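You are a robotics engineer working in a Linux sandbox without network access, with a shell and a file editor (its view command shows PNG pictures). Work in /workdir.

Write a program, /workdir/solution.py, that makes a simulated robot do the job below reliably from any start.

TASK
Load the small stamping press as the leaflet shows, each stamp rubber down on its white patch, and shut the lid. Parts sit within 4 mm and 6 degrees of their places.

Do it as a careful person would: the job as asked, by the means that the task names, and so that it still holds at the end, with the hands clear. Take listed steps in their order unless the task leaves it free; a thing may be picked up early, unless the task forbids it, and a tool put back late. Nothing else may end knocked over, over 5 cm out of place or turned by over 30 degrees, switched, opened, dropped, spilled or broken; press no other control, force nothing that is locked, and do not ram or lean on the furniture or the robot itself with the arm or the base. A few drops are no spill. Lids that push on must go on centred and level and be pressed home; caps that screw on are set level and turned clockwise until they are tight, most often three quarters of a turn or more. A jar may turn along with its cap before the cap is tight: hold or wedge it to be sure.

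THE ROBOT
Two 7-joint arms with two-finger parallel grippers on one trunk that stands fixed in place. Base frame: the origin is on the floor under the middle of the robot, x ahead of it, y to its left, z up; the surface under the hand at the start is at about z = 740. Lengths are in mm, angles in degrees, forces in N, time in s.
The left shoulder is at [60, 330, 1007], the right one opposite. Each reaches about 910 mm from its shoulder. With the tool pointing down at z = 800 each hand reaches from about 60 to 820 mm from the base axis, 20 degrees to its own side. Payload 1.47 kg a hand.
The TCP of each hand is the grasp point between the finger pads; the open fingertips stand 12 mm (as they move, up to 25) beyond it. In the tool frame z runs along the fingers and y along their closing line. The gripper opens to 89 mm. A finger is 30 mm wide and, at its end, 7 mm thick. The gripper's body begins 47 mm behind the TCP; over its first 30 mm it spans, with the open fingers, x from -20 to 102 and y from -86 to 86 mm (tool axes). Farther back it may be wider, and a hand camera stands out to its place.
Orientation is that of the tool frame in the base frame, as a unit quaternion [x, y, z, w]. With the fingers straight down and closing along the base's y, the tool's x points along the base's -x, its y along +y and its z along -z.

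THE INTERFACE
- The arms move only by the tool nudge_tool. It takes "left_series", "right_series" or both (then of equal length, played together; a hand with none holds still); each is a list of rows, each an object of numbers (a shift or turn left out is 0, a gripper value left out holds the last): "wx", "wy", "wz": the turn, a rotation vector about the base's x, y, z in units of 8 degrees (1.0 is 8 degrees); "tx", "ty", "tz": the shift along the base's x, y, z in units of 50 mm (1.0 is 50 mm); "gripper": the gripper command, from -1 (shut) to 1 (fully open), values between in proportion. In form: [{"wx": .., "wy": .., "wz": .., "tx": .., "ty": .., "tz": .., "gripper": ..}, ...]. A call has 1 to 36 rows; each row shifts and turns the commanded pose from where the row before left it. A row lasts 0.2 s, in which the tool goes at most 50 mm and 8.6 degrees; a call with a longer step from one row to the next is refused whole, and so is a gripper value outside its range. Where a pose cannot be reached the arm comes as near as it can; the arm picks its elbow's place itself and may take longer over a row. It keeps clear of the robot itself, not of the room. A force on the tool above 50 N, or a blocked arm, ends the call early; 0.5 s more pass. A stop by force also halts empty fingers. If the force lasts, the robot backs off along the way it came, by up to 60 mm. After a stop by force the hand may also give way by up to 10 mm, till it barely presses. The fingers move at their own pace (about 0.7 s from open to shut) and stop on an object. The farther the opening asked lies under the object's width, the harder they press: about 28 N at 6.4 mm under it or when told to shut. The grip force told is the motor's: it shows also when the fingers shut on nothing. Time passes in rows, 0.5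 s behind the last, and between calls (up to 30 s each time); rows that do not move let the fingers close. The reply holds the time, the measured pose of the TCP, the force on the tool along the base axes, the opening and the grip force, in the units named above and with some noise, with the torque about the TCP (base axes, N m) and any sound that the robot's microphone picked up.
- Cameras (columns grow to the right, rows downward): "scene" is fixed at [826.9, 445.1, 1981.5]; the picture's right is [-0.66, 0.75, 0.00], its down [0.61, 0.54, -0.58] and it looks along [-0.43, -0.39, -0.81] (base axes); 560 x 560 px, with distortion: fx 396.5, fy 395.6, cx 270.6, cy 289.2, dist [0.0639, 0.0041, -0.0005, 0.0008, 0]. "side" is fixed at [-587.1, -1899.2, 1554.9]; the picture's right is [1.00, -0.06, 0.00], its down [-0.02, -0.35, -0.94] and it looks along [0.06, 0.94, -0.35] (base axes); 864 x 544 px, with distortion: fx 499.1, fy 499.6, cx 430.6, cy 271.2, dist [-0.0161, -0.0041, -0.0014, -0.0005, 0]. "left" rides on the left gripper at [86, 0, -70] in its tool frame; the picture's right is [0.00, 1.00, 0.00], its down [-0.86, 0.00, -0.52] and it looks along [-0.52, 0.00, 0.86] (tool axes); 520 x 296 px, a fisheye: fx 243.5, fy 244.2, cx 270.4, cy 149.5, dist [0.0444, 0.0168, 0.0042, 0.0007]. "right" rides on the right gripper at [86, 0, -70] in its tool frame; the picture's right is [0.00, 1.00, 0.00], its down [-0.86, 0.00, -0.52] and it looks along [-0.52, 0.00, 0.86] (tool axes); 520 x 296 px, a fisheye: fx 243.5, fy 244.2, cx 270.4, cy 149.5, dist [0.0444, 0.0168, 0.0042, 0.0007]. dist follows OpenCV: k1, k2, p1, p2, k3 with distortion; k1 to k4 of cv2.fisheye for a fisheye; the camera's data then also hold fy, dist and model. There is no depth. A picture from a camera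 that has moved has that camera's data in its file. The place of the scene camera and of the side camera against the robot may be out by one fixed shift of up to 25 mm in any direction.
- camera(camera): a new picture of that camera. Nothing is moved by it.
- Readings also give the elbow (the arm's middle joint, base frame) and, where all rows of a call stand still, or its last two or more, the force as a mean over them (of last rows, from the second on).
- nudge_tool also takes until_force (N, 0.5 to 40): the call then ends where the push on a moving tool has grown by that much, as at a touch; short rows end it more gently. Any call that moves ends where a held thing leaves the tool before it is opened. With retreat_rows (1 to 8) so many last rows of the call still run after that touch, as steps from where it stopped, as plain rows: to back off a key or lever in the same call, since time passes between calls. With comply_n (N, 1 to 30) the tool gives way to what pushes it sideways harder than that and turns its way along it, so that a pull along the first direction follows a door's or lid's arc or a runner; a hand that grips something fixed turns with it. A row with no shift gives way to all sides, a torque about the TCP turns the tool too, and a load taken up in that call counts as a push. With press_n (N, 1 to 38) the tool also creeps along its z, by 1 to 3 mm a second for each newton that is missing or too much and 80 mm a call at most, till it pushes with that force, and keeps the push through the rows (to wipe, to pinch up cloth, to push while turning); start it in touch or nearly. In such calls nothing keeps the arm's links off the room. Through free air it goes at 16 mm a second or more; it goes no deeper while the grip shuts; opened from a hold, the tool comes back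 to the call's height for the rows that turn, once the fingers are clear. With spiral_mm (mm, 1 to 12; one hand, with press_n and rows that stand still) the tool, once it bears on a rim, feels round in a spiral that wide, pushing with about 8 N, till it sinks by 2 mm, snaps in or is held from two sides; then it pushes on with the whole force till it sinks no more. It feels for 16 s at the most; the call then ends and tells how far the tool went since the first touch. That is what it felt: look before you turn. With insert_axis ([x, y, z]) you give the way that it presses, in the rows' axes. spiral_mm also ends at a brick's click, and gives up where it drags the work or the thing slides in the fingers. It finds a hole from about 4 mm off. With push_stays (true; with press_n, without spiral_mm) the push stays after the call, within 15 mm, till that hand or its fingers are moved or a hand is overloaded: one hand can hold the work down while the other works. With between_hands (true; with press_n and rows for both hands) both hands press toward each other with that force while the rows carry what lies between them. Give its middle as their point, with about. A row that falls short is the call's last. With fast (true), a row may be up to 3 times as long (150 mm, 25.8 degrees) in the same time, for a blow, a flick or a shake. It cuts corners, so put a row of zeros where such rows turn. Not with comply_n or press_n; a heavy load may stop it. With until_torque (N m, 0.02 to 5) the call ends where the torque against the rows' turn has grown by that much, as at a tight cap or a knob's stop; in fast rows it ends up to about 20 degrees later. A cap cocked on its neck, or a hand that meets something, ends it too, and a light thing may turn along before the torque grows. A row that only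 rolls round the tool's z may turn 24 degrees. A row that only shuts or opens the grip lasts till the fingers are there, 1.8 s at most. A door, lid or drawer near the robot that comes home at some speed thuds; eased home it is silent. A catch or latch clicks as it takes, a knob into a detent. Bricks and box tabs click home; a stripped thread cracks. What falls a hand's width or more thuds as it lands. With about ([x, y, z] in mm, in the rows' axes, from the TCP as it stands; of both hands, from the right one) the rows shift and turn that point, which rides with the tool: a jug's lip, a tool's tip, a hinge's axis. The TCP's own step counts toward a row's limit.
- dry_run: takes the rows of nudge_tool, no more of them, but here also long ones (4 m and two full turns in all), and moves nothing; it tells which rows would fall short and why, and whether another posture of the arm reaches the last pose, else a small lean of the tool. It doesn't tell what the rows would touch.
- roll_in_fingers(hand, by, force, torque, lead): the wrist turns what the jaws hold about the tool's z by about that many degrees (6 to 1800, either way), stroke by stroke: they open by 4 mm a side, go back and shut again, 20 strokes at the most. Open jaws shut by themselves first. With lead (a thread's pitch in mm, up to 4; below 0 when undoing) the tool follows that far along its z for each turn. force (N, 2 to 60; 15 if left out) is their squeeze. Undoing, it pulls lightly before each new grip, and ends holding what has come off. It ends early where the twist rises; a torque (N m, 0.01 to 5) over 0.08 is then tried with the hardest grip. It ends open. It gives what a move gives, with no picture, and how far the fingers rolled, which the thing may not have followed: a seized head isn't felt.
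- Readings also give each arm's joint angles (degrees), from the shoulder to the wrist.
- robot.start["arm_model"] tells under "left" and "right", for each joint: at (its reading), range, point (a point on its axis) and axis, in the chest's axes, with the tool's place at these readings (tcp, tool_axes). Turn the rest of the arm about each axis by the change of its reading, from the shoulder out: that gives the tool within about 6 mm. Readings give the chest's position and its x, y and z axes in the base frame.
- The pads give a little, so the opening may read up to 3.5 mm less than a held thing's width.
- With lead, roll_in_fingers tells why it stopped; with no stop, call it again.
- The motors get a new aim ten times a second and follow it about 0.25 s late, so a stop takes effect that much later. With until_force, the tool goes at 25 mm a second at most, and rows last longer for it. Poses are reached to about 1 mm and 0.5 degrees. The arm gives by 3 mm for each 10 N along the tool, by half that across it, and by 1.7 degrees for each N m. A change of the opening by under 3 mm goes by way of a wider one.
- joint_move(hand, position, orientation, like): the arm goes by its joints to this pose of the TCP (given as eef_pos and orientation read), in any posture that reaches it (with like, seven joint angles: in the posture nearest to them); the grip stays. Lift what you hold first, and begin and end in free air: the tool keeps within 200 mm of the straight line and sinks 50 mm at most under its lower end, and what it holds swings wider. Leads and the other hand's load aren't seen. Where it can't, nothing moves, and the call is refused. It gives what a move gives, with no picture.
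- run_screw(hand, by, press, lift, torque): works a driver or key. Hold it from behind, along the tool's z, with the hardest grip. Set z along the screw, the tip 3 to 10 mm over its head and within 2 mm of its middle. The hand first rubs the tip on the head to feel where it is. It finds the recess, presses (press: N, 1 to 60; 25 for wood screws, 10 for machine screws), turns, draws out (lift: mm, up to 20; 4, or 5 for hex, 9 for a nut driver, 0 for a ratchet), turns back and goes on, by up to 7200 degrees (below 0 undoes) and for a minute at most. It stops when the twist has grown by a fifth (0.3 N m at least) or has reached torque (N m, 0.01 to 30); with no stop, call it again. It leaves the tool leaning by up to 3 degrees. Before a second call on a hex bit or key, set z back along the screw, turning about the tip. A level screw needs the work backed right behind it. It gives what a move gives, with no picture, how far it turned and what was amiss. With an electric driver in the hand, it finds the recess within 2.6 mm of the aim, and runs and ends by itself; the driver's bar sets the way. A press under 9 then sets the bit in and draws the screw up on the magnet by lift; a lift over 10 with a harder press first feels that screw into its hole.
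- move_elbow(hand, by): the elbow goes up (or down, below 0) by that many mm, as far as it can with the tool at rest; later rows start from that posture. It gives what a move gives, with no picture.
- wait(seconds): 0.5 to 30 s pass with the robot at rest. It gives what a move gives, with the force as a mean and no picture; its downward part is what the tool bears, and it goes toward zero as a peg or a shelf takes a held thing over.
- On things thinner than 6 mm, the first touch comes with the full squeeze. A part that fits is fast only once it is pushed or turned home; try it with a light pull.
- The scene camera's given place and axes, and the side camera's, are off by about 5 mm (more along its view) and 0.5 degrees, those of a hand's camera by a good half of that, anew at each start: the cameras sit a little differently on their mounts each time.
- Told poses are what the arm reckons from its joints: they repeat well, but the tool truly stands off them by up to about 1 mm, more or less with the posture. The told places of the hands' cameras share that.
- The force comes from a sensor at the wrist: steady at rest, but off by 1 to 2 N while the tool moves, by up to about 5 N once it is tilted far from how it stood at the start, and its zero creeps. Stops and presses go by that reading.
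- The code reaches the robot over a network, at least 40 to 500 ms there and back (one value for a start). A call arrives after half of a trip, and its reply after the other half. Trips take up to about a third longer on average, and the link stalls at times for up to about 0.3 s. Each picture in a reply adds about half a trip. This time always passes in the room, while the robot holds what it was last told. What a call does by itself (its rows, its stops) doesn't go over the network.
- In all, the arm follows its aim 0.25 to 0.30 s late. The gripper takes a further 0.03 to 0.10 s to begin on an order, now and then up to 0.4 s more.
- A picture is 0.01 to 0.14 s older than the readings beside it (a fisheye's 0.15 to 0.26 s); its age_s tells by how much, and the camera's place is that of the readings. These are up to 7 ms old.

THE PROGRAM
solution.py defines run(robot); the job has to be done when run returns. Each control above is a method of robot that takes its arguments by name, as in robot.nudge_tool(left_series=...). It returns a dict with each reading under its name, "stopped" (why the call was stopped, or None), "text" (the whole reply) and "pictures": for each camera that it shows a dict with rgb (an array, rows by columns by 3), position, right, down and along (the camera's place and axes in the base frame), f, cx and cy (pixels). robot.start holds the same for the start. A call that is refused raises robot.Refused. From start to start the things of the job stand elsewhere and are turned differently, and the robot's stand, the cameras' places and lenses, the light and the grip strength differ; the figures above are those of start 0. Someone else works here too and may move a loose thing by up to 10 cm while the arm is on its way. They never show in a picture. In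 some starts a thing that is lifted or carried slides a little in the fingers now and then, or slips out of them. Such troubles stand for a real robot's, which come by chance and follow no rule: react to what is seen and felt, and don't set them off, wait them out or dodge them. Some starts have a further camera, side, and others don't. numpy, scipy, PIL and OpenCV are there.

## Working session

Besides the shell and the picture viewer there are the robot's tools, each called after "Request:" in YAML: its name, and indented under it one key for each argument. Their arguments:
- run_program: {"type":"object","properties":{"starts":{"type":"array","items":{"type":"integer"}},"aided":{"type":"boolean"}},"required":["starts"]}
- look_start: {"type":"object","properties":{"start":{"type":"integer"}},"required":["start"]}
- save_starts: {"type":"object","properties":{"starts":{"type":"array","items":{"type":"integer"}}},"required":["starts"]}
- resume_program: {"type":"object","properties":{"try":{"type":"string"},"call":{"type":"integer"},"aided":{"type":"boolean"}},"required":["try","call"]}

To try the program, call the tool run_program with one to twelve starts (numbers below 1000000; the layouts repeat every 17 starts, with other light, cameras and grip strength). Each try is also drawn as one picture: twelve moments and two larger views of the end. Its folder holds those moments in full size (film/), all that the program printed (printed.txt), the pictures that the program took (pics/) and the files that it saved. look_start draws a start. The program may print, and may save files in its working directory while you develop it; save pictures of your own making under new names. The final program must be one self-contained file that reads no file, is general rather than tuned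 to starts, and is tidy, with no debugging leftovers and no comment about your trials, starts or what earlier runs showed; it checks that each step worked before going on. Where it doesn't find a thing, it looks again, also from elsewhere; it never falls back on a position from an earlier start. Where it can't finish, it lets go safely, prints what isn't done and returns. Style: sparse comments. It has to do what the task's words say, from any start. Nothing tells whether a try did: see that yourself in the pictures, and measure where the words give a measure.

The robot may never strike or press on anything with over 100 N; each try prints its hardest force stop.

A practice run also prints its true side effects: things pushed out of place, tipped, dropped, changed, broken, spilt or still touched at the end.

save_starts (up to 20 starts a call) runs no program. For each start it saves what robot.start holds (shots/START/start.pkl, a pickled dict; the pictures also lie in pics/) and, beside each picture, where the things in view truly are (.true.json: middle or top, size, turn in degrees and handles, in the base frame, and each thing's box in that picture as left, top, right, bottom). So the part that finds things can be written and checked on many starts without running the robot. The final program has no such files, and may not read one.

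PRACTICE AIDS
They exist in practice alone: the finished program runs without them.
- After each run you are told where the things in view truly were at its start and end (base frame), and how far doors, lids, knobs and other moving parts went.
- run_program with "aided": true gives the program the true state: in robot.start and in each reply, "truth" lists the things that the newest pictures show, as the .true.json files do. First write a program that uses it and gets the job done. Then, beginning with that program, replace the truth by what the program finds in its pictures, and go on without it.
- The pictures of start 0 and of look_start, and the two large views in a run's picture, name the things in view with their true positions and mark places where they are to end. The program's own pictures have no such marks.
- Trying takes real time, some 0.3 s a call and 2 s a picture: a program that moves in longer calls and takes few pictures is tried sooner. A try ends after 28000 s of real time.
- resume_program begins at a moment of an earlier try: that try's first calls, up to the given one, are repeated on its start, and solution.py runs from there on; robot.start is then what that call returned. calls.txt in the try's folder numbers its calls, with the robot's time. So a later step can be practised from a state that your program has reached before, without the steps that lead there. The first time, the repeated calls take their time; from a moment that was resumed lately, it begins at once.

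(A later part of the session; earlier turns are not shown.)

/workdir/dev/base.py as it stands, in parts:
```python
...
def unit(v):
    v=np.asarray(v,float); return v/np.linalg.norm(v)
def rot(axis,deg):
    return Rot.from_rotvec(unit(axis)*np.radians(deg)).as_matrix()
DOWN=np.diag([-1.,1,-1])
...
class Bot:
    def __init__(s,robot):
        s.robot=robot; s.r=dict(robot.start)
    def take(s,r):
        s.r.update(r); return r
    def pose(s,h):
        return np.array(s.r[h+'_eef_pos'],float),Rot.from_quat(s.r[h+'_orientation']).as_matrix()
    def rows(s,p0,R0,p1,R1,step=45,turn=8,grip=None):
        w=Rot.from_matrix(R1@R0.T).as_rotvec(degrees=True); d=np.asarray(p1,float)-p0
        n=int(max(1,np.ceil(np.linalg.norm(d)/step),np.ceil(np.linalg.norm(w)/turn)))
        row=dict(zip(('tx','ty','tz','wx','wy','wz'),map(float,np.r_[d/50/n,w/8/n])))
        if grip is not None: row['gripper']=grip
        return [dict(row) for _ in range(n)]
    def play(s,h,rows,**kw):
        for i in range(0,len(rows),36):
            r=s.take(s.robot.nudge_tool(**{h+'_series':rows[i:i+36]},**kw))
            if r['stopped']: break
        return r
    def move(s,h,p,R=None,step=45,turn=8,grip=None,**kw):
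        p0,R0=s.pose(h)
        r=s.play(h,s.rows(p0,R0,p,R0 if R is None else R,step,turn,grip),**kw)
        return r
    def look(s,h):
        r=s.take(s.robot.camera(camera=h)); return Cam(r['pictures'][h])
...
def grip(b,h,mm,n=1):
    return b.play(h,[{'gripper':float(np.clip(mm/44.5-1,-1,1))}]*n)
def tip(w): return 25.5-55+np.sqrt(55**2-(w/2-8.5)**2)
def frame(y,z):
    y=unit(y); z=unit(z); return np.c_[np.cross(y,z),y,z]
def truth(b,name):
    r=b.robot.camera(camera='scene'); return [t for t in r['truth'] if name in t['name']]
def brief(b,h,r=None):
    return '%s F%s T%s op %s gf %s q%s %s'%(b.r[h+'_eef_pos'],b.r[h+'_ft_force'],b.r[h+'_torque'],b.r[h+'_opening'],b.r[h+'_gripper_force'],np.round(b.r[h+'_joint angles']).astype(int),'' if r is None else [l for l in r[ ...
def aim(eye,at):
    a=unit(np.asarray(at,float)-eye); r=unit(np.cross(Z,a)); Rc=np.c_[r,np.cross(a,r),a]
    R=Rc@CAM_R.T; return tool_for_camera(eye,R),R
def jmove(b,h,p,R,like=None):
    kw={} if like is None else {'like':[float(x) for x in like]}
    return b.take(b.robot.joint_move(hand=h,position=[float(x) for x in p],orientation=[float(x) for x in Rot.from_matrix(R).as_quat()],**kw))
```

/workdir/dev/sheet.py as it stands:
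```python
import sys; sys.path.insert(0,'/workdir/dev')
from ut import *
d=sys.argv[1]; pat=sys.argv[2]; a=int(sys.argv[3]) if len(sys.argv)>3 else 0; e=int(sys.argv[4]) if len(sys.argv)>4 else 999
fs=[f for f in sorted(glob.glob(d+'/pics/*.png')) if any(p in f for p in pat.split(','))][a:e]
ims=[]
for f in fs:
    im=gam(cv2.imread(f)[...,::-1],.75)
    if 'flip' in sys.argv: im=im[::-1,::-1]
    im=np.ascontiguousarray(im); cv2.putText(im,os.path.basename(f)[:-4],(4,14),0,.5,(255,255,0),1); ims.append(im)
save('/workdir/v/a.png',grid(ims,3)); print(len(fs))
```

View /workdir/v/a.png

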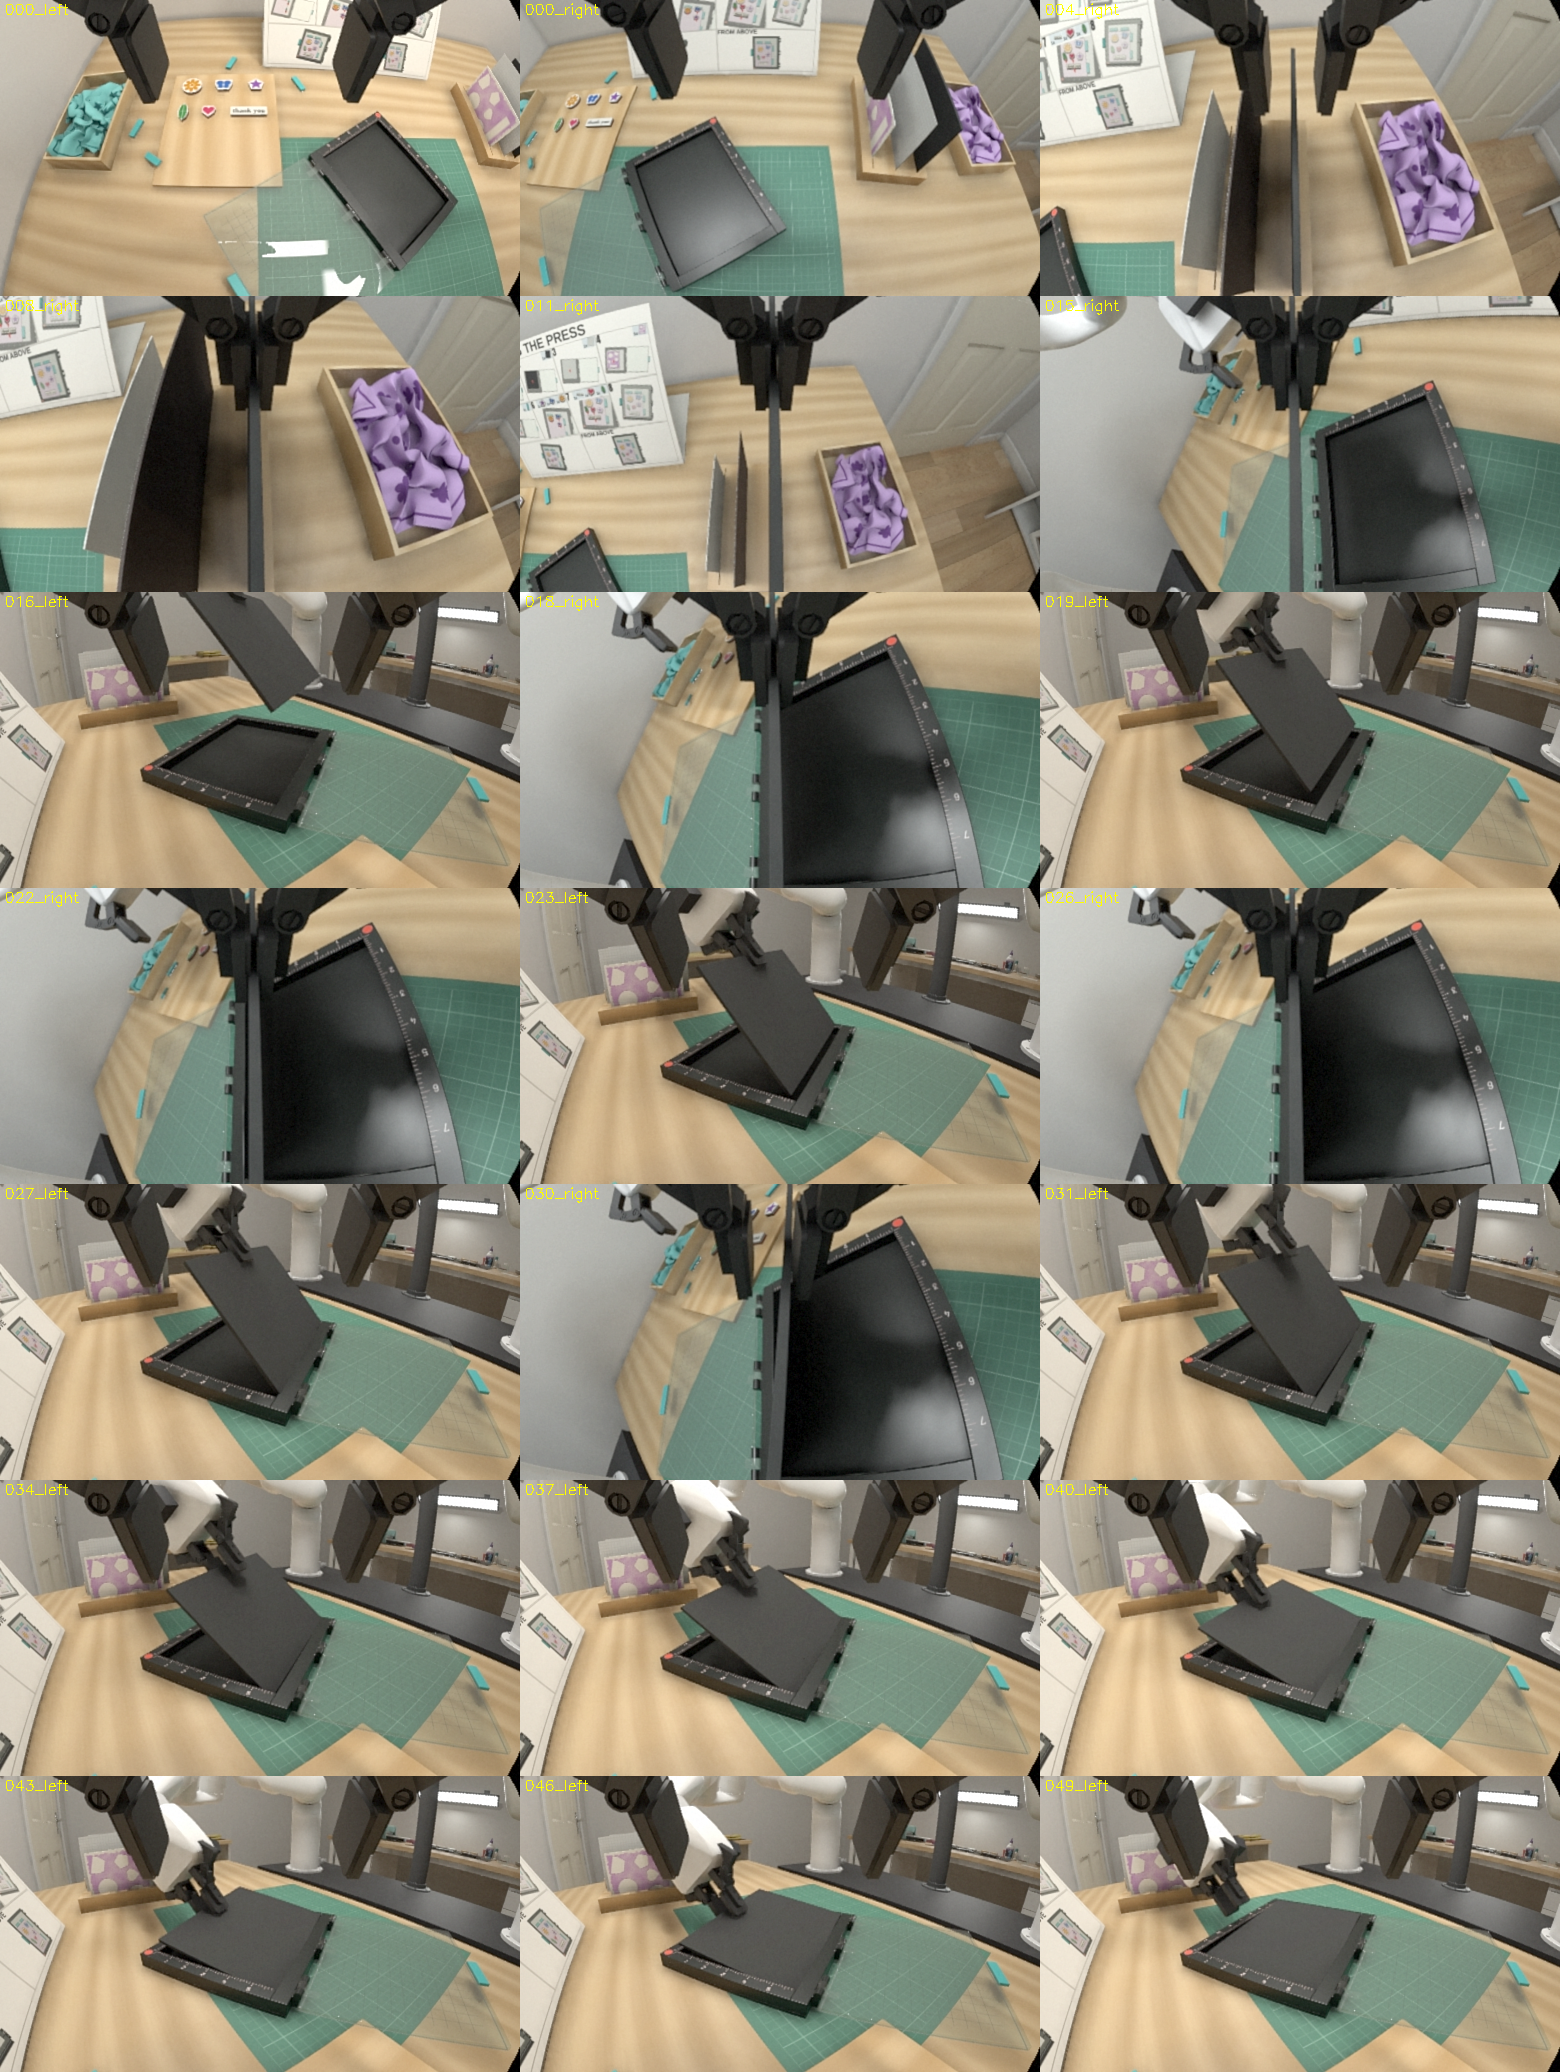

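```bash
cd /workdir; cat > dev/e3.py <<'E'
def run(robot):
    b=Bot(robot); h='left'
    T={t['name']:t for t in robot.start['truth']}
    P=rot(Z,T['small stamping press']['yaw']); lid=T['small press lid']; piv=np.array(lid['pivot']); H=np.array(lid['handles'][0])
    d=P[:,0]; ax=P[:,1]
    b.move('right',[450,-300,1050])
    # tracking
    p0=b.pose(h)[0]
    for dx in [(0,0,0),(0.5,0,0),(0.5,0,0),(0.5,0,0),(-.5,0,0),(-.5,0,0),(-.5,0,0),(0,1,0),(0,1,0),(0,-2,0),(30,0,0),(0,0,0),(-30,0,0),(0,0,0),(0,0,-40),(0,0,0),(0,0,40),(0,0,0)]:
        p0=p0+dx
        b.play(h,[dict(tx=dx[0]/50,ty=dx[1]/50,tz=dx[2]/50)]); print(dx,np.round(b.pose(h)[0]-p0,1),b.r['left_orientation'],b.r['t'])
    R=frame(ax,-Z)
    if R[0,0]>0: R=frame(-ax,-Z)
    R=frame(-ax,-Z)
    print(R)
    for m in [t for t in robot.start['truth'] if 'magnet' in t['name'] and 'teal' in t['name']][:3:2]:
        Rm=rot(Z,m['yaw']+90)@DOWN
        if Rm[0,0]>0: Rm=rot(Z,180)@Rm
        jmove(b,h,np.array(m['centre'])+[0,0,130],Rm); b.move(h,np.array(m['centre'])+[0,0,45]+Rm[:,0]*-20,Rm); b.look(h)
        b.move(h,np.array(m['centre'])+[0,0,130],Rm)
    r=jmove(b,'right',*aim(H-ax*220+[0,0,120]-d*90,H+[0,0,40]-d*60)); print(brief(b,'right',r))
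    p=H+d*9+Z*(tip(50)-7)
    r=jmove(b,h,p+Z*80,R); print(brief(b,h,r)); grip(b,h,66); b.look(h)
    r=b.move(h,p,R,step=5,until_force=3); print(brief(b,h,r)); b.look(h); b.look('right')
    r=grip(b,h,0); print(brief(b,h,r)); b.look(h); b.look('right')
    for a in (10,20,30,40):
        Q=rot(ax,-a)
        r=b.move(h,piv+Q@(p-piv),Q@R,step=8,turn=3,until_force=10); print(a,brief(b,h,r),truth(b,'lid')[0]['now'])
    b.look(h); b.look('right')
    r=grip(b,h,66); print(brief(b,h,r),truth(b,'lid')[0]['now'])
    robot.wait(seconds=3); print(truth(b,'lid')[0]['now']); b.look('right')
E
cat dev/base.py dev/e3.py > solution.py
```

```text
(no output)
```

Request:
run_program:
  starts: [0]
  aided: true

```text
start 0: the program crashed; ended at 31 s after 28 calls; force stops 0; side effects: none; picture: runs/007_start0/film.png
truly, at the start (base frame, mm): small stamping press middle [484.0, 15.0, 749.0], turned 122.0 degrees; daisy rubber stamp middle [695.0, 362.0, 752.0], turned 90.0 degrees; butterfly rubber stamp middle [695.0, 298.0, 752.0], turned 90.0 degrees; star rubber stamp middle [697.0, 234.0, 752.0], turned 90.0 degrees; leaf rubber stamp middle [628.0, 370.0, 752.0], turned 90.0 degrees; heart rubber stamp middle [628.0, 322.0, 752.0], turned 90.0 degrees; greeting rubber stamp middle [628.0, 248.0, 752.0], turned 90.0 degrees; teal magnet middle [599.0, 461.0, 744.0], turned -16.0 degrees; teal magnet middle [710.0, 146.0, 744.0], turned -157.0 degrees; teal magnet middle [531.0, 409.0, 751.0], turned 55.0 degrees; teal magnet middle [775.0, 287.0, 744.0], turned -21.0 degrees; lilac card panel middle [618.0, -277.0, 803.0], turned -98.0 degrees; magnetic grid sheet middle [613.0, -316.0, 820.0], turned -98.0 degrees; thick foam pad middle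 [608.0, -356.0, 820.0], turned 82.0 degrees; small press lid middle [384.0, 176.0, 760.0], turned to 178.0 degrees (shut 0.0, open 178.0); stamp board middle [610.0, 300.0, 744.0], turned -90.0 degrees
truly, at the end (base frame, mm): small stamping press middle [484.0, 15.0, 749.0], turned 122.0 degrees; daisy rubber stamp middle [695.0, 362.0, 752.0], turned 90.0 degrees; butterfly rubber stamp middle [695.0, 298.0, 752.0], turned 90.0 degrees; star rubber stamp middle [697.0, 234.0, 752.0], turned 90.0 degrees; leaf rubber stamp middle [628.0, 370.0, 752.0], turned 90.0 degrees; heart rubber stamp middle [628.0, 322.0, 752.0], turned 90.0 degrees; greeting rubber stamp middle [628.0, 248.0, 752.0], turned 90.0 degrees; teal magnet middle [599.0, 461.0, 744.0], turned -16.0 degrees; teal magnet middle [710.0, 146.0, 744.0], turned -157.0 degrees; teal magnet middle [531.0, 409.0, 751.0], turned 55.0 degrees; teal magnet middle [775.0, 287.0, 744.0], turned -21.0 degrees; lilac card panel middle [618.0, -277.0, 803.0], turned -98.0 degrees; magnetic grid sheet middle [613.0, -316.0, 820.0], turned -98.0 degrees; thick foam pad middle [608.0, -356.0, 820.0], turned 82.0 degrees; stamp board middle [610.0, 300.0, 744.0], turned -90.0 degrees; teal napkin middle [617.0, 562.0, 762.0], its own corners [[526.0, 625.0, 783.0], [540.0, 497.0, 744.0], [700.0, 503.0, 745.0], [675.0, 623.0, 744.0]], 29% lying open
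truly, parts that move: small press lid turns from 0 (shut) to 178 (open) degrees: 178 at the start, 178 to 178 on the way, 178 at the end
(0, 0, 0) [0. 0. 0.] [0.001, 1.0, 0.0, 0.0] 2.5
(0.5, 0, 0) [-0.5  0.   0. ] [0.001, 1.0, 0.0, 0.0] 3.4
(0.5, 0, 0) [0.8 0.1 0. ] [0.001, 1.0, 0.0, 0.0] 4.2
(0.5, 0, 0) [ 0.1  0.1 -0.1] [0.001, 1.0, 0.0, 0.0] 5.1
(-0.5, 0, 0) [ 0.6  0.1 -0.1] [0.001, 1.0, 0.0, 0.0] 5.9
(-0.5, 0, 0) [-0.2  0.1  0. ] [0.001, 1.0, 0.0, 0.0] 6.8
(-0.5, 0, 0) [0.3 0.1 0. ] [0.001, 1.0, 0.0, 0.0] 7.6
(0, 1, 0) [ 0.1  0.7 -0.1] [0.0, 1.0, 0.0, 0.0] 8.4
(0, 1, 0) [ 0.1 -0.4 -0.1] [0.001, 1.0, 0.0, 0.0] 9.3
(0, -2, 0) [ 0.1 -0.2  0.1] [0.001, 1.0, 0.0, 0.0] 10.2
(30, 0, 0) [ 0.8 -0.2  0.2] [0.001, 1.0, 0.0, -0.001] 11.0
(0, 0, 0) [ 0.6 -0.5  0. ] [0.001, 1.0, 0.0, 0.0] 11.8
(-30, 0, 0) [ 0.3  0.2 -0.3] [0.001, 1.0, 0.0, 0.001] 12.7
(0, 0, 0) [ 0.3  0.2 -0.2] [0.001, 1.0, 0.0, 0.0] 13.6
(0, 0, -40) [ 0.   0.2 -0.3] [0.0, 1.0, 0.0, -0.001] 14.4
(0, 0, 0) [-0.1  0.2  0. ] [0.001, 1.0, 0.0, 0.0] 15.2
(0, 0, 40) [0.4 0.  0.6] [0.001, 1.0, -0.001, 0.002] 16.1
(0, 0, 0) [0.3 0.1 0.2] [0.001, 1.0, 0.0, 0.0] 17.0
[[-0.52991926  0.8480481  -0.        ]
 [ 0.8480481   0.52991926 -0.        ]
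 [ 0.         -0.         -1.        ]]
Traceback (most recent call last):
  File "solution.py", line 133, in run
    r=jmove(b,'right',*aim(H-ax*220+[0,0,120]-d*90,H+[0,0,40]-d*60)); print(brief(b,'right',r))
  File "solution.py", line 112, in jmove
    return b.take(b.robot.joint_move(hand=h,position=[float(x) for x in p],orientation=[float(x) for x in Rot.from_matrix(R).as_quat()],**kw))
                  ~~~~~~~~~~~~~~~~~~^^^^^^^^^^^^^^^^^^^^^^^^^^^^^^^^^^^^^^^^^^^^^^^^^^^^^^^^^^^^^^^^^^^^^^^^^^^^^^^^^^^^^^^^^^^^^^^^^^^^^^^^^
Refused: it found no way there; nothing moved
```

```bash
cd /workdir; d=$(ls -d runs/* | tail -1); head -32 $d/printed.txt | cut -c1-300 ; python3 dev/sheet.py $d left,right 2 21
```

```text
(0, 0, 0) [0. 0. 0.] [0.001, 1.0, 0.0, 0.0] 2.5
(0.5, 0, 0) [-0.5  0.   0. ] [0.001, 1.0, 0.0, 0.0] 3.4
(0.5, 0, 0) [0.8 0.1 0. ] [0.001, 1.0, 0.0, 0.0] 4.2
(0.5, 0, 0) [ 0.1  0.1 -0.1] [0.001, 1.0, 0.0, 0.0] 5.1
(-0.5, 0, 0) [ 0.6  0.1 -0.1] [0.001, 1.0, 0.0, 0.0] 5.9
(-0.5, 0, 0) [-0.2  0.1  0. ] [0.001, 1.0, 0.0, 0.0] 6.8
(-0.5, 0, 0) [0.3 0.1 0. ] [0.001, 1.0, 0.0, 0.0] 7.6
(0, 1, 0) [ 0.1  0.7 -0.1] [0.0, 1.0, 0.0, 0.0] 8.4
(0, 1, 0) [ 0.1 -0.4 -0.1] [0.001, 1.0, 0.0, 0.0] 9.3
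(0, -2, 0) [ 0.1 -0.2  0.1] [0.001, 1.0, 0.0, 0.0] 10.2
(30, 0, 0) [ 0.8 -0.2  0.2] [0.001, 1.0, 0.0, -0.001] 11.0
(0, 0, 0) [ 0.6 -0.5  0. ] [0.001, 1.0, 0.0, 0.0] 11.8
(-30, 0, 0) [ 0.3  0.2 -0.3] [0.001, 1.0, 0.0, 0.001] 12.7
(0, 0, 0) [ 0.3  0.2 -0.2] [0.001, 1.0, 0.0, 0.0] 13.6
(0, 0, -40) [ 0.   0.2 -0.3] [0.0, 1.0, 0.0, -0.001] 14.4
(0, 0, 0) [-0.1  0.2  0. ] [0.001, 1.0, 0.0, 0.0] 15.2
(0, 0, 40) [0.4 0.  0.6] [0.001, 1.0, -0.001, 0.002] 16.1
(0, 0, 0) [0.3 0.1 0.2] [0.001, 1.0, 0.0, 0.0] 17.0
[[-0.52991926  0.8480481  -0.        ]
 [ 0.8480481   0.52991926 -0.        ]
 [ 0.         -0.         -1.        ]]
Traceback (most recent call last):
  File "solution.py", line 133, in run
    r=jmove(b,'right',*aim(H-ax*220+[0,0,120]-d*90,H+[0,0,40]-d*60)); print(brief(b,'right',r))
  File "solution.py", line 112, in jmove
    return b.take(b.robot.joint_move(hand=h,position=[float(x) for x in p],orientation=[float(x) for x in Rot.from_matrix(R).as_quat()],**kw))
                  ~~~~~~~~~~~~~~~~~~^^^^^^^^^^^^^^^^^^^^^^^^^^^^^^^^^^^^^^^^^^^^^^^^^^^^^^^^^^^^^^^^^^^^^^^^^^^^^^^^^^^^^^^^^^^^^^^^^^^^^^^^^
2
```

View /workdir/v/a.png

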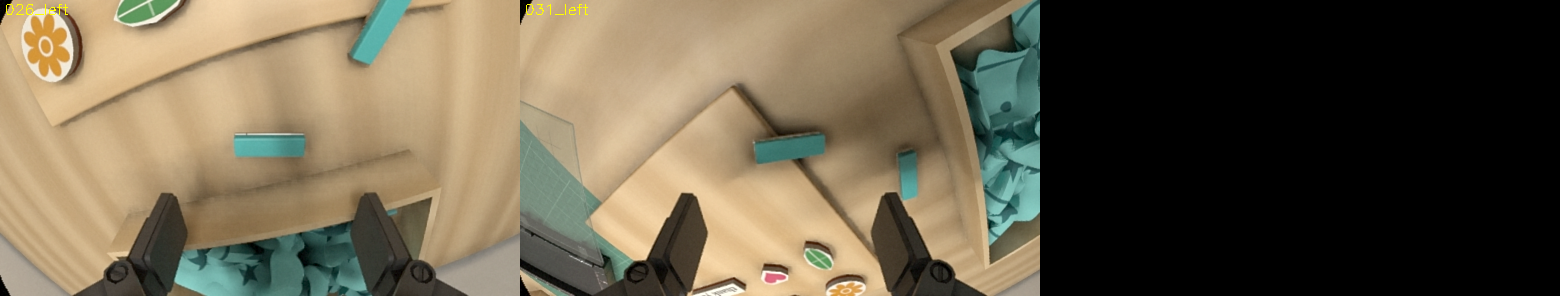

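```bash
cd /workdir; python3 - <<'E'
s=open('dev/base.py').read()
s=s.replace('''        s.robot=robot; s.r=dict(robot.start)
''','''        s.robot=robot; s.r=dict(robot.start); s.cmd={h:s.pose(h) for h in ('left','right')}
''')
s=s.replace('''        p0,R0=s.pose(h)
        r=s.play(h,s.rows(p0,R0,p,R0 if R is None else R,step,turn,grip),**kw)
''','''        p0,R0=s.cmd[h]; R=R0 if R is None else R
        r=s.play(h,s.rows(p0,R0,p,R,step,turn,grip),**kw)
        s.cmd[h]=s.pose(h) if r['stopped'] or 'out of reach' in r['text'] else (np.array(p,float),R)
''')
s=s.replace('''    return b.take(b.robot.joint_move(hand=h,position=[float(x) for x in p],orientation=[float(x) for x in Rot.from_matrix(R).as_quat()],**kw))''','''    r=b.take(b.robot.joint_move(hand=h,position=[float(x) for x in p],orientation=[float(x) for x in Rot.from_matrix(R).as_quat()],**kw))
    b.cmd[h]=(np.array(p,float),R); print('jmove err',np.round(b.pose(h)[0]-p,1))
    return r''')
open('dev/base.py','w').write(s)
E
cat > dev/e3.py <<'E'
def run(robot):
    b=Bot(robot); h='left'
    T={t['name']:t for t in robot.start['truth']}
    P=rot(Z,T['small stamping press']['yaw']); lid=T['small press lid']; piv=np.array(lid['pivot']); H=np.array(lid['handles'][0])
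    d=P[:,0]; ax=P[:,1]
    R=frame(-ax,-Z)
    p=H+d*9+Z*(tip(50)-7)
    r=jmove(b,h,p+Z*80,R); print(brief(b,h,r)); grip(b,h,66); b.look(h)
    r=jmove(b,'right',*aim(np.array([330,-60,900.]),H+[0,0,60]-d*30)); print(brief(b,'right',r))
    r=b.move(h,p,R,step=5,until_force=3); print(brief(b,h,r)); b.look(h); b.look('right')
    r=grip(b,h,0); print(brief(b,h,r)); b.look(h); b.look('right')
    for a in (10,20,30,40):
        Q=rot(ax,-a)
        r=b.move(h,piv+Q@(p-piv),Q@R,step=8,turn=3,until_force=10); print(a,brief(b,h,r),truth(b,'lid')[0]['now'])
    b.look(h); b.look('right')
    r=grip(b,h,66); print(brief(b,h,r),truth(b,'lid')[0]['now'])
    robot.wait(seconds=3); print(truth(b,'lid')[0]['now']); b.look('right')
E
cat dev/base.py dev/e3.py > solution.py
```

```text
(no output)
```

Request:
run_program:
  starts: [0]
  aided: true

```text
start 0: the program ran to its end; ended at 34 s after 25 calls; force stops 0; side effects: none; picture: runs/008_start0/film.png
truly, at the start (base frame, mm): small stamping press middle [484.0, 15.0, 749.0], turned 122.0 degrees; daisy rubber stamp middle [695.0, 362.0, 752.0], turned 90.0 degrees; butterfly rubber stamp middle [695.0, 298.0, 752.0], turned 90.0 degrees; star rubber stamp middle [697.0, 234.0, 752.0], turned 90.0 degrees; leaf rubber stamp middle [628.0, 370.0, 752.0], turned 90.0 degrees; heart rubber stamp middle [628.0, 322.0, 752.0], turned 90.0 degrees; greeting rubber stamp middle [628.0, 248.0, 752.0], turned 90.0 degrees; teal magnet middle [599.0, 461.0, 744.0], turned -16.0 degrees; teal magnet middle [710.0, 146.0, 744.0], turned -157.0 degrees; teal magnet middle [531.0, 409.0, 751.0], turned 55.0 degrees; teal magnet middle [775.0, 287.0, 744.0], turned -21.0 degrees; lilac card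 panel middle [618.0, -277.0, 803.0], turned -98.0 degrees; magnetic grid sheet middle [613.0, -316.0, 820.0], turned -98.0 degrees; thick foam pad middle [608.0, -356.0, 820.0], turned 82.0 degrees; small press lid middle [384.0, 176.0, 760.0], turned to 178.0 degrees (shut 0.0, open 178.0); stamp board middle [610.0, 300.0, 744.0], turned -90.0 degrees
truly, at the end (base frame, mm): small stamping press middle [484.0, 15.0, 749.0], turned 122.0 degrees; daisy rubber stamp middle [695.0, 362.0, 752.0], turned 90.0 degrees; butterfly rubber stamp middle [695.0, 298.0, 752.0], turned 90.0 degrees; star rubber stamp middle [697.0, 234.0, 752.0], turned 90.0 degrees; leaf rubber stamp middle [628.0, 370.0, 752.0], turned 90.0 degrees; heart rubber stamp middle [628.0, 322.0, 752.0], turned 90.0 degrees; greeting rubber stamp middle [628.0, 248.0, 752.0], turned 90.0 degrees; teal magnet middle [599.0, 461.0, 744.0], turned -16.0 degrees; teal magnet middle [710.0, 146.0, 744.0], turned -157.0 degrees; teal magnet middle [531.0, 409.0, 751.0], turned 55.0 degrees; teal magnet middle [775.0, 287.0, 744.0], turned -21.0 degrees; lilac card panel middle [618.0, -277.0, 803.0], turned -98.0 degrees; magnetic grid sheet middle [613.0, -316.0, 820.0], turned -98.0 degrees; thick foam pad middle [608.0, -356.0, 820.0], turned 82.0 degrees; small press lid middle [384.0, 176.0, 760.0], turned to 178.0 degrees (shut 0.0, open 178.0); stamp board middle [610.0, 300.0, 744.0], turned -90.0 degrees
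truly, parts that move: small press lid turns from 0 (shut) to 178 (open) degrees: 178 at the start, 138.3 to 178 on the way, 178 at the end
jmove err [-0.7 -0.  -0.4]
[327.5, 266.6, 858.6] F[-0.2, 0.1, -0.1] T[-0.02, -0.02, 0.01] op 88.8 gf 0.1 q[-33 -43  50 162  38  56 106] []
jmove err [ 0.3 -0.1 -0.7]
[337.4, 50.1, 909.0] F[-1.6, -1.4, -1.2] T[0.27, -0.18, -0.15] op 88.8 gf 0.0 q[ 46  -7   4 145  81  25  72] []
[328.5, 266.7, 778.7] F[0.0, 0.0, 0.0] T[0.0, 0.0, 0.01] op 66.0 gf 0.0 q[-42 -24  66 165  43  33 105] []
[328.5, 266.7, 779.0] F[-0.1, 0.3, 0.9] T[-0.07, 0.24, 0.05] op 48.0 gf 28.0 q[-42 -24  66 165  43  33 105] []
10 [331.7, 261.1, 813.8] F[1.3, -0.6, -1.4] T[-0.12, 0.28, -0.27] op 48.0 gf 27.7 q[-44 -33  68 158  32  49 116] [] 168.0
20 [338.3, 250.5, 847.0] F[0.0, -1.2, -1.7] T[0.1, 0.02, 0.01] op 48.0 gf 27.5 q[-50 -36  73 148  23  62 123] [] 158.0
30 [347.7, 235.5, 877.4] F[0.8, 0.4, -0.3] T[-0.08, 0.02, -0.02] op 48.0 gf 27.8 q[-58 -36  82 136  16  75 129] [] 148.2
40 [359.6, 216.1, 904.2] F[-2.3, 0.3, 0.7] T[0.13, -0.19, -0.11] op 48.0 gf 27.5 q[-70 -38  94 123  11  87 131] [] 138.3
[360.2, 215.5, 905.5] F[0.0, -0.5, 0.4] T[0.0, -0.02, -0.03] op 65.6 gf 0.1 q[-70 -38  94 123  11  87 131] [] 178.0
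178.0
```

```bash
cd /workdir; d=$(ls -d runs/* | tail -1); python3 dev/sheet.py $d left,right 2 21 flip
```

```text
8
```

View /workdir/v/a.png

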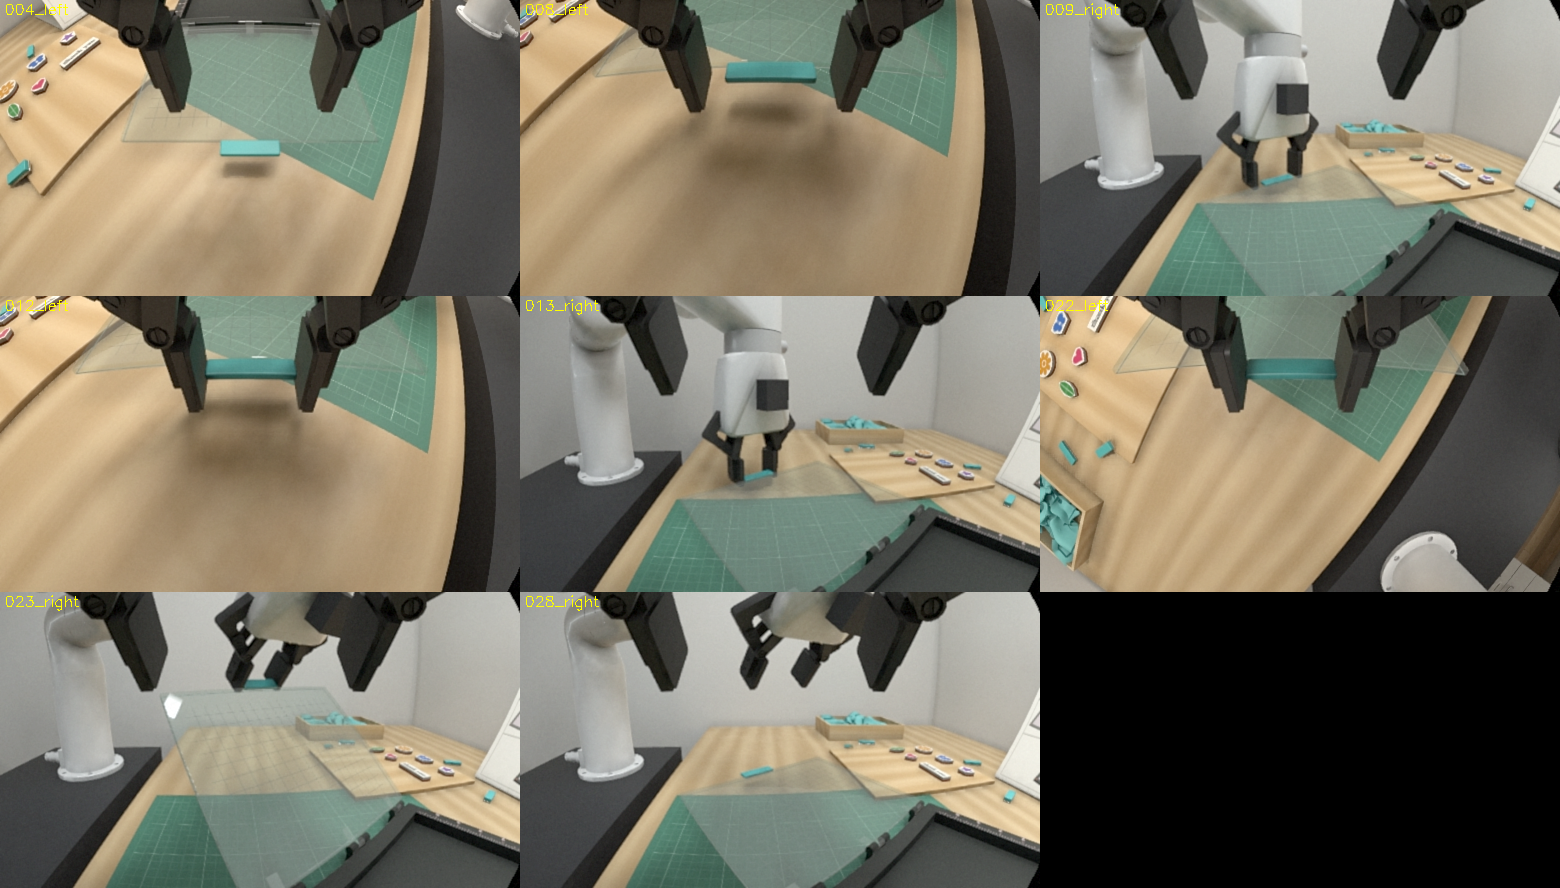

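```bash
cd /workdir; cat > dev/e3.py <<'E'
def run(robot):
    b=Bot(robot); h='right'
    T={t['name']:t for t in robot.start['truth']}
    P=rot(Z,T['small stamping press']['yaw']); lid=T['small press lid']; piv=np.array(lid['pivot']); H=np.array(lid['handles'][0])
    d=P[:,0]; ax=P[:,1]
    b.move('left',[300,560,1050])
    z=unit(d-Z); x=unit(d+Z); R=np.c_[x,np.cross(z,x),z]
    g=H+d*2.5
    def tcp(g,w=48): return g-Z*5+x*15-z*tip(w)
    r=jmove(b,h,tcp(g)+Z*80,R); print(brief(b,h,r)); grip(b,h,62); b.look(h)
    r=jmove(b,'left',*aim(H-ax*160+[0,0,70]+d*30,H)); print(brief(b,'left',r)); b.look('left')
    r=b.move(h,tcp(g),R,step=5,until_force=3); print(brief(b,h,r)); b.look(h); b.look('left')
    r=grip(b,h,47); print(brief(b,h,r)); b.look(h); b.look('left')
    for a in list(range(8,178,10))+[178]:
        Q=rot(ax,-a)
        r=b.move(h,tcp(piv+Q@(g-piv)),R,step=8,turn=3,until_force=12); print(178-a,brief(b,h,r),truth(b,'lid')[0]['now'])
        if a in (48,88,138,178): b.look(h)
    r=grip(b,h,62); print(brief(b,h,r),truth(b,'lid')[0]['now']); b.look(h)
    r=grip(b,h,47)
    for a in list(range(168,87,-10)):
        Q=rot(ax,-a)
        r=b.move(h,tcp(piv+Q@(g-piv)),R,step=8,turn=3,until_force=12); print(178-a,brief(b,h,r),truth(b,'lid')[0]['now'])
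    for a in (88,86,84,81,78,73):
        Q=rot(ax,-a)
        r=b.move(h,tcp(piv+Q@(g-piv)),R,step=8,turn=3,until_force=12); print(178-a,truth(b,'lid')[0]['now'])
        r=grip(b,h,62); robot.wait(seconds=3); n=truth(b,'lid')[0]['now']; print('released',n)
        if abs(n-178+a)>4: break
        grip(b,h,47)
E
cat dev/base.py dev/e3.py > solution.py
```

```text
(no output)
```

Request:
run_program:
  starts: [0]
  aided: true

```text
start 0: the program ran to its end; ended at 91 s after 85 calls; force stops 0; side effects: none; picture: runs/009_start0/film.png
truly, at the start (base frame, mm): small stamping press middle [484.0, 15.0, 749.0], turned 122.0 degrees; daisy rubber stamp middle [695.0, 362.0, 752.0], turned 90.0 degrees; butterfly rubber stamp middle [695.0, 298.0, 752.0], turned 90.0 degrees; star rubber stamp middle [697.0, 234.0, 752.0], turned 90.0 degrees; leaf rubber stamp middle [628.0, 370.0, 752.0], turned 90.0 degrees; heart rubber stamp middle [628.0, 322.0, 752.0], turned 90.0 degrees; greeting rubber stamp middle [628.0, 248.0, 752.0], turned 90.0 degrees; teal magnet middle [599.0, 461.0, 744.0], turned -16.0 degrees; teal magnet middle [710.0, 146.0, 744.0], turned -157.0 degrees; teal magnet middle [531.0, 409.0, 751.0], turned 55.0 degrees; teal magnet middle [775.0, 287.0, 744.0], turned -21.0 degrees; lilac card panel middle [618.0, -277.0, 803.0], turned -98.0 degrees; magnetic grid sheet middle [613.0, -316.0, 820.0], turned -98.0 degrees; thick foam pad middle [608.0, -356.0, 820.0], turned 82.0 degrees; small press lid middle [384.0, 176.0, 760.0], turned to 178.0 degrees (shut 0.0, open 178.0); stamp board middle [610.0, 300.0, 744.0], turned -90.0 degrees
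truly, at the end (base frame, mm): small stamping press middle [484.0, 15.0, 749.0], turned 122.0 degrees; daisy rubber stamp middle [695.0, 362.0, 752.0], turned 90.0 degrees; butterfly rubber stamp middle [695.0, 298.0, 752.0], turned 90.0 degrees; star rubber stamp middle [697.0, 234.0, 752.0], turned 90.0 degrees; leaf rubber stamp middle [628.0, 370.0, 752.0], turned 90.0 degrees; heart rubber stamp middle [628.0, 322.0, 752.0], turned 90.0 degrees; greeting rubber stamp middle [628.0, 248.0, 752.0], turned 90.0 degrees; teal magnet middle [599.0, 461.0, 744.0], turned -16.0 degrees; teal magnet middle [710.0, 146.0, 744.0], turned -157.0 degrees; teal magnet middle [531.0, 409.0, 751.0], turned 55.0 degrees; teal magnet middle [775.0, 287.0, 744.0], turned -21.0 degrees; lilac card panel middle [618.0, -277.0, 803.0], turned -98.0 degrees; magnetic grid sheet middle [613.0, -316.0, 820.0], turned -98.0 degrees; thick foam pad middle [608.0, -356.0, 820.0], turned 82.0 degrees; small press lid middle [384.0, 177.0, 760.0], turned to 178.0 degrees (shut 0.0, open 178.0); stamp board middle [610.0, 300.0, 744.0], turned -90.0 degrees
truly, parts that move: small press lid turns from 0 (shut) to 178 (open) degrees: 178 at the start, -0.5 to 178 on the way, 178 at the end
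 35   69 -126] ['hardest press of base, trunk or arm so far: 73 N', 'stops so far: 2'] 20.0
10 [539.6, -74.1, 816.8] F[-4.0, -2.8, -1.2] T[0.15, -0.01, -0.11] op 48.0 gf 2.7 q[  -2   38   18   98   34   67 -128] ['hardest press of base, trunk or arm so far: 73 N', 'stops so far: 2'] 9.9
0 [541.7, -76.7, 782.4] F[-4.3, -3.3, -0.8] T[0.08, -0.01, -0.09] op 48.0 gf 2.8 q[  -2   42   17   97   34   64 -130] ['heard: thud', 'hardest press of base, trunk or arm so far: 73 N', 'stops so far: 2'] -0.5
[541.7, -76.7, 782.3] F[-0.6, -1.2, 0.0] T[0.13, -0.06, -0.13] op 62.0 gf 0.2 q[  -2   42   17   97   34   64 -130] ['hardest press of base, trunk or arm so far: 73 N', 'stops so far: 2'] -0.5
10 [539.9, -74.3, 815.9] F[-4.2, -3.2, -1.4] T[0.14, 0.0, -0.12] op 48.0 gf 2.5 q[  -2   38   18   98   34   66 -128] ['hardest press of base, trunk or arm so far: 73 N', 'stops so far: 2'] 9.5
20 [535.1, -66.3, 848.9] F[-4.0, -3.3, -1.0] T[0.12, -0.04, -0.14] op 48.0 gf 2.8 q[  -2   34   19   98   35   68 -126] ['hardest press of base, trunk or arm so far: 73 N', 'stops so far: 2'] 19.6
30 [527.2, -53.5, 880.2] F[-2.8, -2.1, -1.6] T[0.12, 0.03, -0.11] op 48.0 gf 2.9 q[  -2   31   20   99   36   70 -123] ['hardest press of base, trunk or arm so far: 73 N', 'stops so far: 2'] 30.0
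40 [516.3, -36.3, 908.8] F[-3.0, -2.8, -1.4] T[0.13, -0.03, -0.14] op 48.0 gf 2.4 q[  -2   27   21  100   36   71 -120] ['hardest press of base, trunk or arm so far: 73 N', 'stops so far: 2'] 40.3
50 [503.9, -16.1, 932.2] F[-3.8, -3.2, -1.6] T[0.13, -0.02, -0.14] op 48.0 gf 2.9 q[   0   24   22  101   37   71 -118] ['hardest press of base, trunk or arm so far: 73 N', 'stops so far: 2'] 50.1
60 [488.5, 8.6, 951.8] F[-3.8, -3.0, -2.3] T[0.16, -0.05, -0.17] op 48.0 gf 3.1 q[   1   22   24  101   38   71 -115] ['hardest press of base, trunk or arm so far: 73 N', 'stops so far: 2'] 60.4
70 [472.0, 34.7, 965.7] F[-4.0, -3.8, -1.6] T[0.16, -0.04, -0.16] op 48.0 gf 2.8 q[   3   20   25  102   40   69 -112] ['hardest press of base, trunk or arm so far: 73 N', 'stops so far: 2'] 70.3
80 [454.6, 63.3, 973.9] F[-3.4, -3.4, -3.0] T[0.17, -0.04, -0.15] op 48.0 gf 2.5 q[   5   19   27  103   40   67 -109] ['hardest press of base, trunk or arm so far: 73 N', 'stops so far: 2'] 80.5
90 [437.0, 92.0, 976.7] F[-3.1, -3.4, -2.4] T[0.14, -0.05, -0.1] op 48.0 gf 3.3 q[   8   19   28  103   41   64 -107] ['hardest press of base, trunk or arm so far: 73 N', 'stops so far: 2'] 90.3
90 90.4
released 90.3
92 92.5
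released 178.0
```

```bash
cd /workdir; d=$(ls -d runs/* | tail -1); head -26 $d/printed.txt | cut -c1-250; python3 dev/sheet.py $d left,right 2 21 flip
```

```text
jmove err [-0.2 -0.1 -0.1]
[334.6, 256.1, 865.0] F[-0.6, -1.2, 0.0] T[0.13, -0.07, -0.13] op 88.8 gf 0.1 q[  32   36   28  100   44   38 -102] ['the left forearm leant on something, up to 18 N', 'stops so far: 1']
jmove err [-61.4 237.9 219.1]
[310.0, 532.2, 1045.2] F[0.0, 0.3, 0.0] T[-0.04, 0.0, 0.01] op 88.8 gf 0.1 q[  47  -68  -48  128  -46  105 -163] ['the left forearm leant on something, up to 73 N', 'hardest press of base, trunk or arm so far: 73 N', 'stops so far: 2', 'stopped (left
[334.5, 256.7, 785.6] F[-0.7, -1.4, 0.2] T[0.13, -0.08, -0.14] op 62.0 gf 0.0 q[  32   46   29   99   45   32 -109] ['hardest press of base, trunk or arm so far: 73 N', 'stops so far: 2']
[334.6, 256.3, 784.7] F[-0.3, -1.2, -0.1] T[0.19, -0.08, -0.16] op 48.0 gf 2.9 q[  32   46   29   99   45   31 -109] ['hardest press of base, trunk or arm so far: 73 N', 'stops so far: 2']
170 [335.9, 254.4, 811.8] F[-0.3, -0.8, -1.1] T[0.14, -0.04, -0.1] op 48.0 gf 2.8 q[  31   42   29  100   44   34 -107] ['hardest press of base, trunk or arm so far: 73 N', 'stops so far: 2'] 170.2
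160 [340.1, 247.5, 844.7] F[-1.0, -1.0, -1.0] T[0.16, -0.03, -0.13] op 48.0 gf 3.4 q[  30   38   30  101   44   37 -104] ['hardest press of base, trunk or arm so far: 73 N', 'stops so far: 2'] 160.5
150 [343.9, 240.4, 864.1] F[-0.7, -0.9, -0.5] T[0.16, -0.06, -0.19] op 48.0 gf 2.7 q[  28   35   30  102   44   39 -104] ['hardest press of base, trunk or arm so far: 73 N', 'stops so far: 2', 'stopped in row 5 (right hand): the held thing left the t
140 [358.0, 217.7, 905.6] F[-2.6, -1.6, -0.5] T[0.13, -0.06, -0.17] op 48.0 gf 2.6 q[  25   29   30  103   43   45 -102] ['hardest press of base, trunk or arm so far: 73 N', 'stops so far: 2'] 140.5
130 [369.9, 198.3, 929.7] F[-2.3, -2.2, -1.0] T[0.11, -0.03, -0.16] op 48.0 gf 2.9 q[  22   26   30  103   43   49 -102] ['hardest press of base, trunk or arm so far: 73 N', 'stops so far: 2'] 131.0
120 [384.7, 174.7, 950.1] F[-2.6, -2.1, -0.9] T[0.17, -0.05, -0.17] op 48.0 gf 2.6 q[  19   23   29  104   43   53 -102] ['hardest press of base, trunk or arm so far: 73 N', 'stops so far: 2'] 120.9
110 [400.9, 148.5, 965.4] F[-2.9, -2.2, -0.4] T[0.11, -0.05, -0.16] op 48.0 gf 2.5 q[  16   20   28  104   42   58 -104] ['hardest press of base, trunk or arm so far: 73 N', 'stops so far: 2'] 111.1
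100 [418.5, 120.4, 974.7] F[-2.6, -1.8, 0.1] T[0.04, -0.05, -0.09] op 48.0 gf 2.6 q[  13   19   27  103   42   62 -105] ['hardest press of base, trunk or arm so far: 73 N', 'stops so far: 2'] 101.0
90 [428.5, 104.2, 977.2] F[-1.4, -1.5, -0.4] T[0.2, -0.1, -0.17] op 48.0 gf 2.7 q[  11   18   26  103   42   64 -106] ['hardest press of base, trunk or arm so far: 73 N', 'stops so far: 2', 'stopped in row 4 (right hand): the held thing left the tool
80 [454.1, 62.8, 974.6] F[-4.0, -3.5, 0.7] T[0.11, -0.01, -0.11] op 48.0 gf 2.6 q[   7   19   24  102   41   68 -110] ['hardest press of base, trunk or arm so far: 73 N', 'stops so far: 2'] 81.2
70 [471.8, 34.6, 966.0] F[-3.5, -3.4, -0.1] T[0.11, 0.01, -0.08] op 48.0 gf 2.8 q[   5   20   23  102   40   70 -112] ['hardest press of base, trunk or arm so far: 73 N', 'stops so far: 2'] 71.1
60 [480.8, 20.4, 959.3] F[-0.7, -1.5, -0.7] T[0.11, -0.01, -0.08] op 48.0 gf 2.7 q[   4   21   22  101   39   71 -114] ['hardest press of base, trunk or arm so far: 73 N', 'stops so far: 2', 'stopped in row 4 (right hand): the held thing left the too
50 [503.4, -16.3, 932.0] F[-4.3, -2.8, -1.8] T[0.14, -0.04, -0.11] op 48.0 gf 3.1 q[   1   24   21  101   38   72 -118] ['hardest press of base, trunk or arm so far: 73 N', 'stops so far: 2'] 50.6
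40 [510.9, -28.1, 919.7] F[-0.4, -1.6, -0.8] T[0.13, -0.06, -0.06] op 48.0 gf 2.6 q[   0   26   20  100   37   72 -120] ['hardest press of base, trunk or arm so far: 73 N', 'stops so far: 2', 'stopped in row 4 (right hand): the held thing left the to
30 [526.9, -53.5, 880.3] F[-3.2, -2.5, -0.7] T[0.09, -0.06, -0.08] op 48.0 gf 2.7 q[  -1   31   19   99   36   71 -124] ['hardest press of base, trunk or arm so far: 73 N', 'stops so far: 2'] 30.2
20 [534.8, -66.3, 849.5] F[-3.1, -3.5, -0.4] T[0.09, -0.07, -0.11] op 48.0 gf 3.3 q[  -2   34   18   98   35   69 -126] ['hardest press of base, trunk or arm so far: 73 N', 'stops so far: 2'] 20.0
10 [539.6, -74.1, 816.8] F[-4.0, -2.8, -1.2] T[0.15, -0.01, -0.11] op 48.0 gf 2.7 q[  -2   38   18   98   34   67 -128] ['hardest press of base, trunk or arm so far: 73 N', 'stops so far: 2'] 9.9
0 [541.7, -76.7, 782.4] F[-4.3, -3.3, -0.8] T[0.08, -0.01, -0.09] op 48.0 gf 2.8 q[  -2   42   17   97   34   64 -130] ['heard: thud', 'hardest press of base, trunk or arm so far: 73 N', 'stops so far: 2'] -0.5
[541.7, -76.7, 782.3] F[-0.6, -1.2, 0.0] T[0.13, -0.06, -0.13] op 62.0 gf 0.2 q[  -2   42   17   97   34   64 -130] ['hardest press of base, trunk or arm so far: 73 N', 'stops so far: 2'] -0.5
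10 [539.9, -74.3, 815.9] F[-4.2, -3.2, -1.4] T[0.14, 0.0, -0.12] op 48.0 gf 2.5 q[  -2   38   18   98   34   66 -128] ['hardest press of base, trunk or arm so far: 73 N', 'stops so far: 2'] 9.5
11
```

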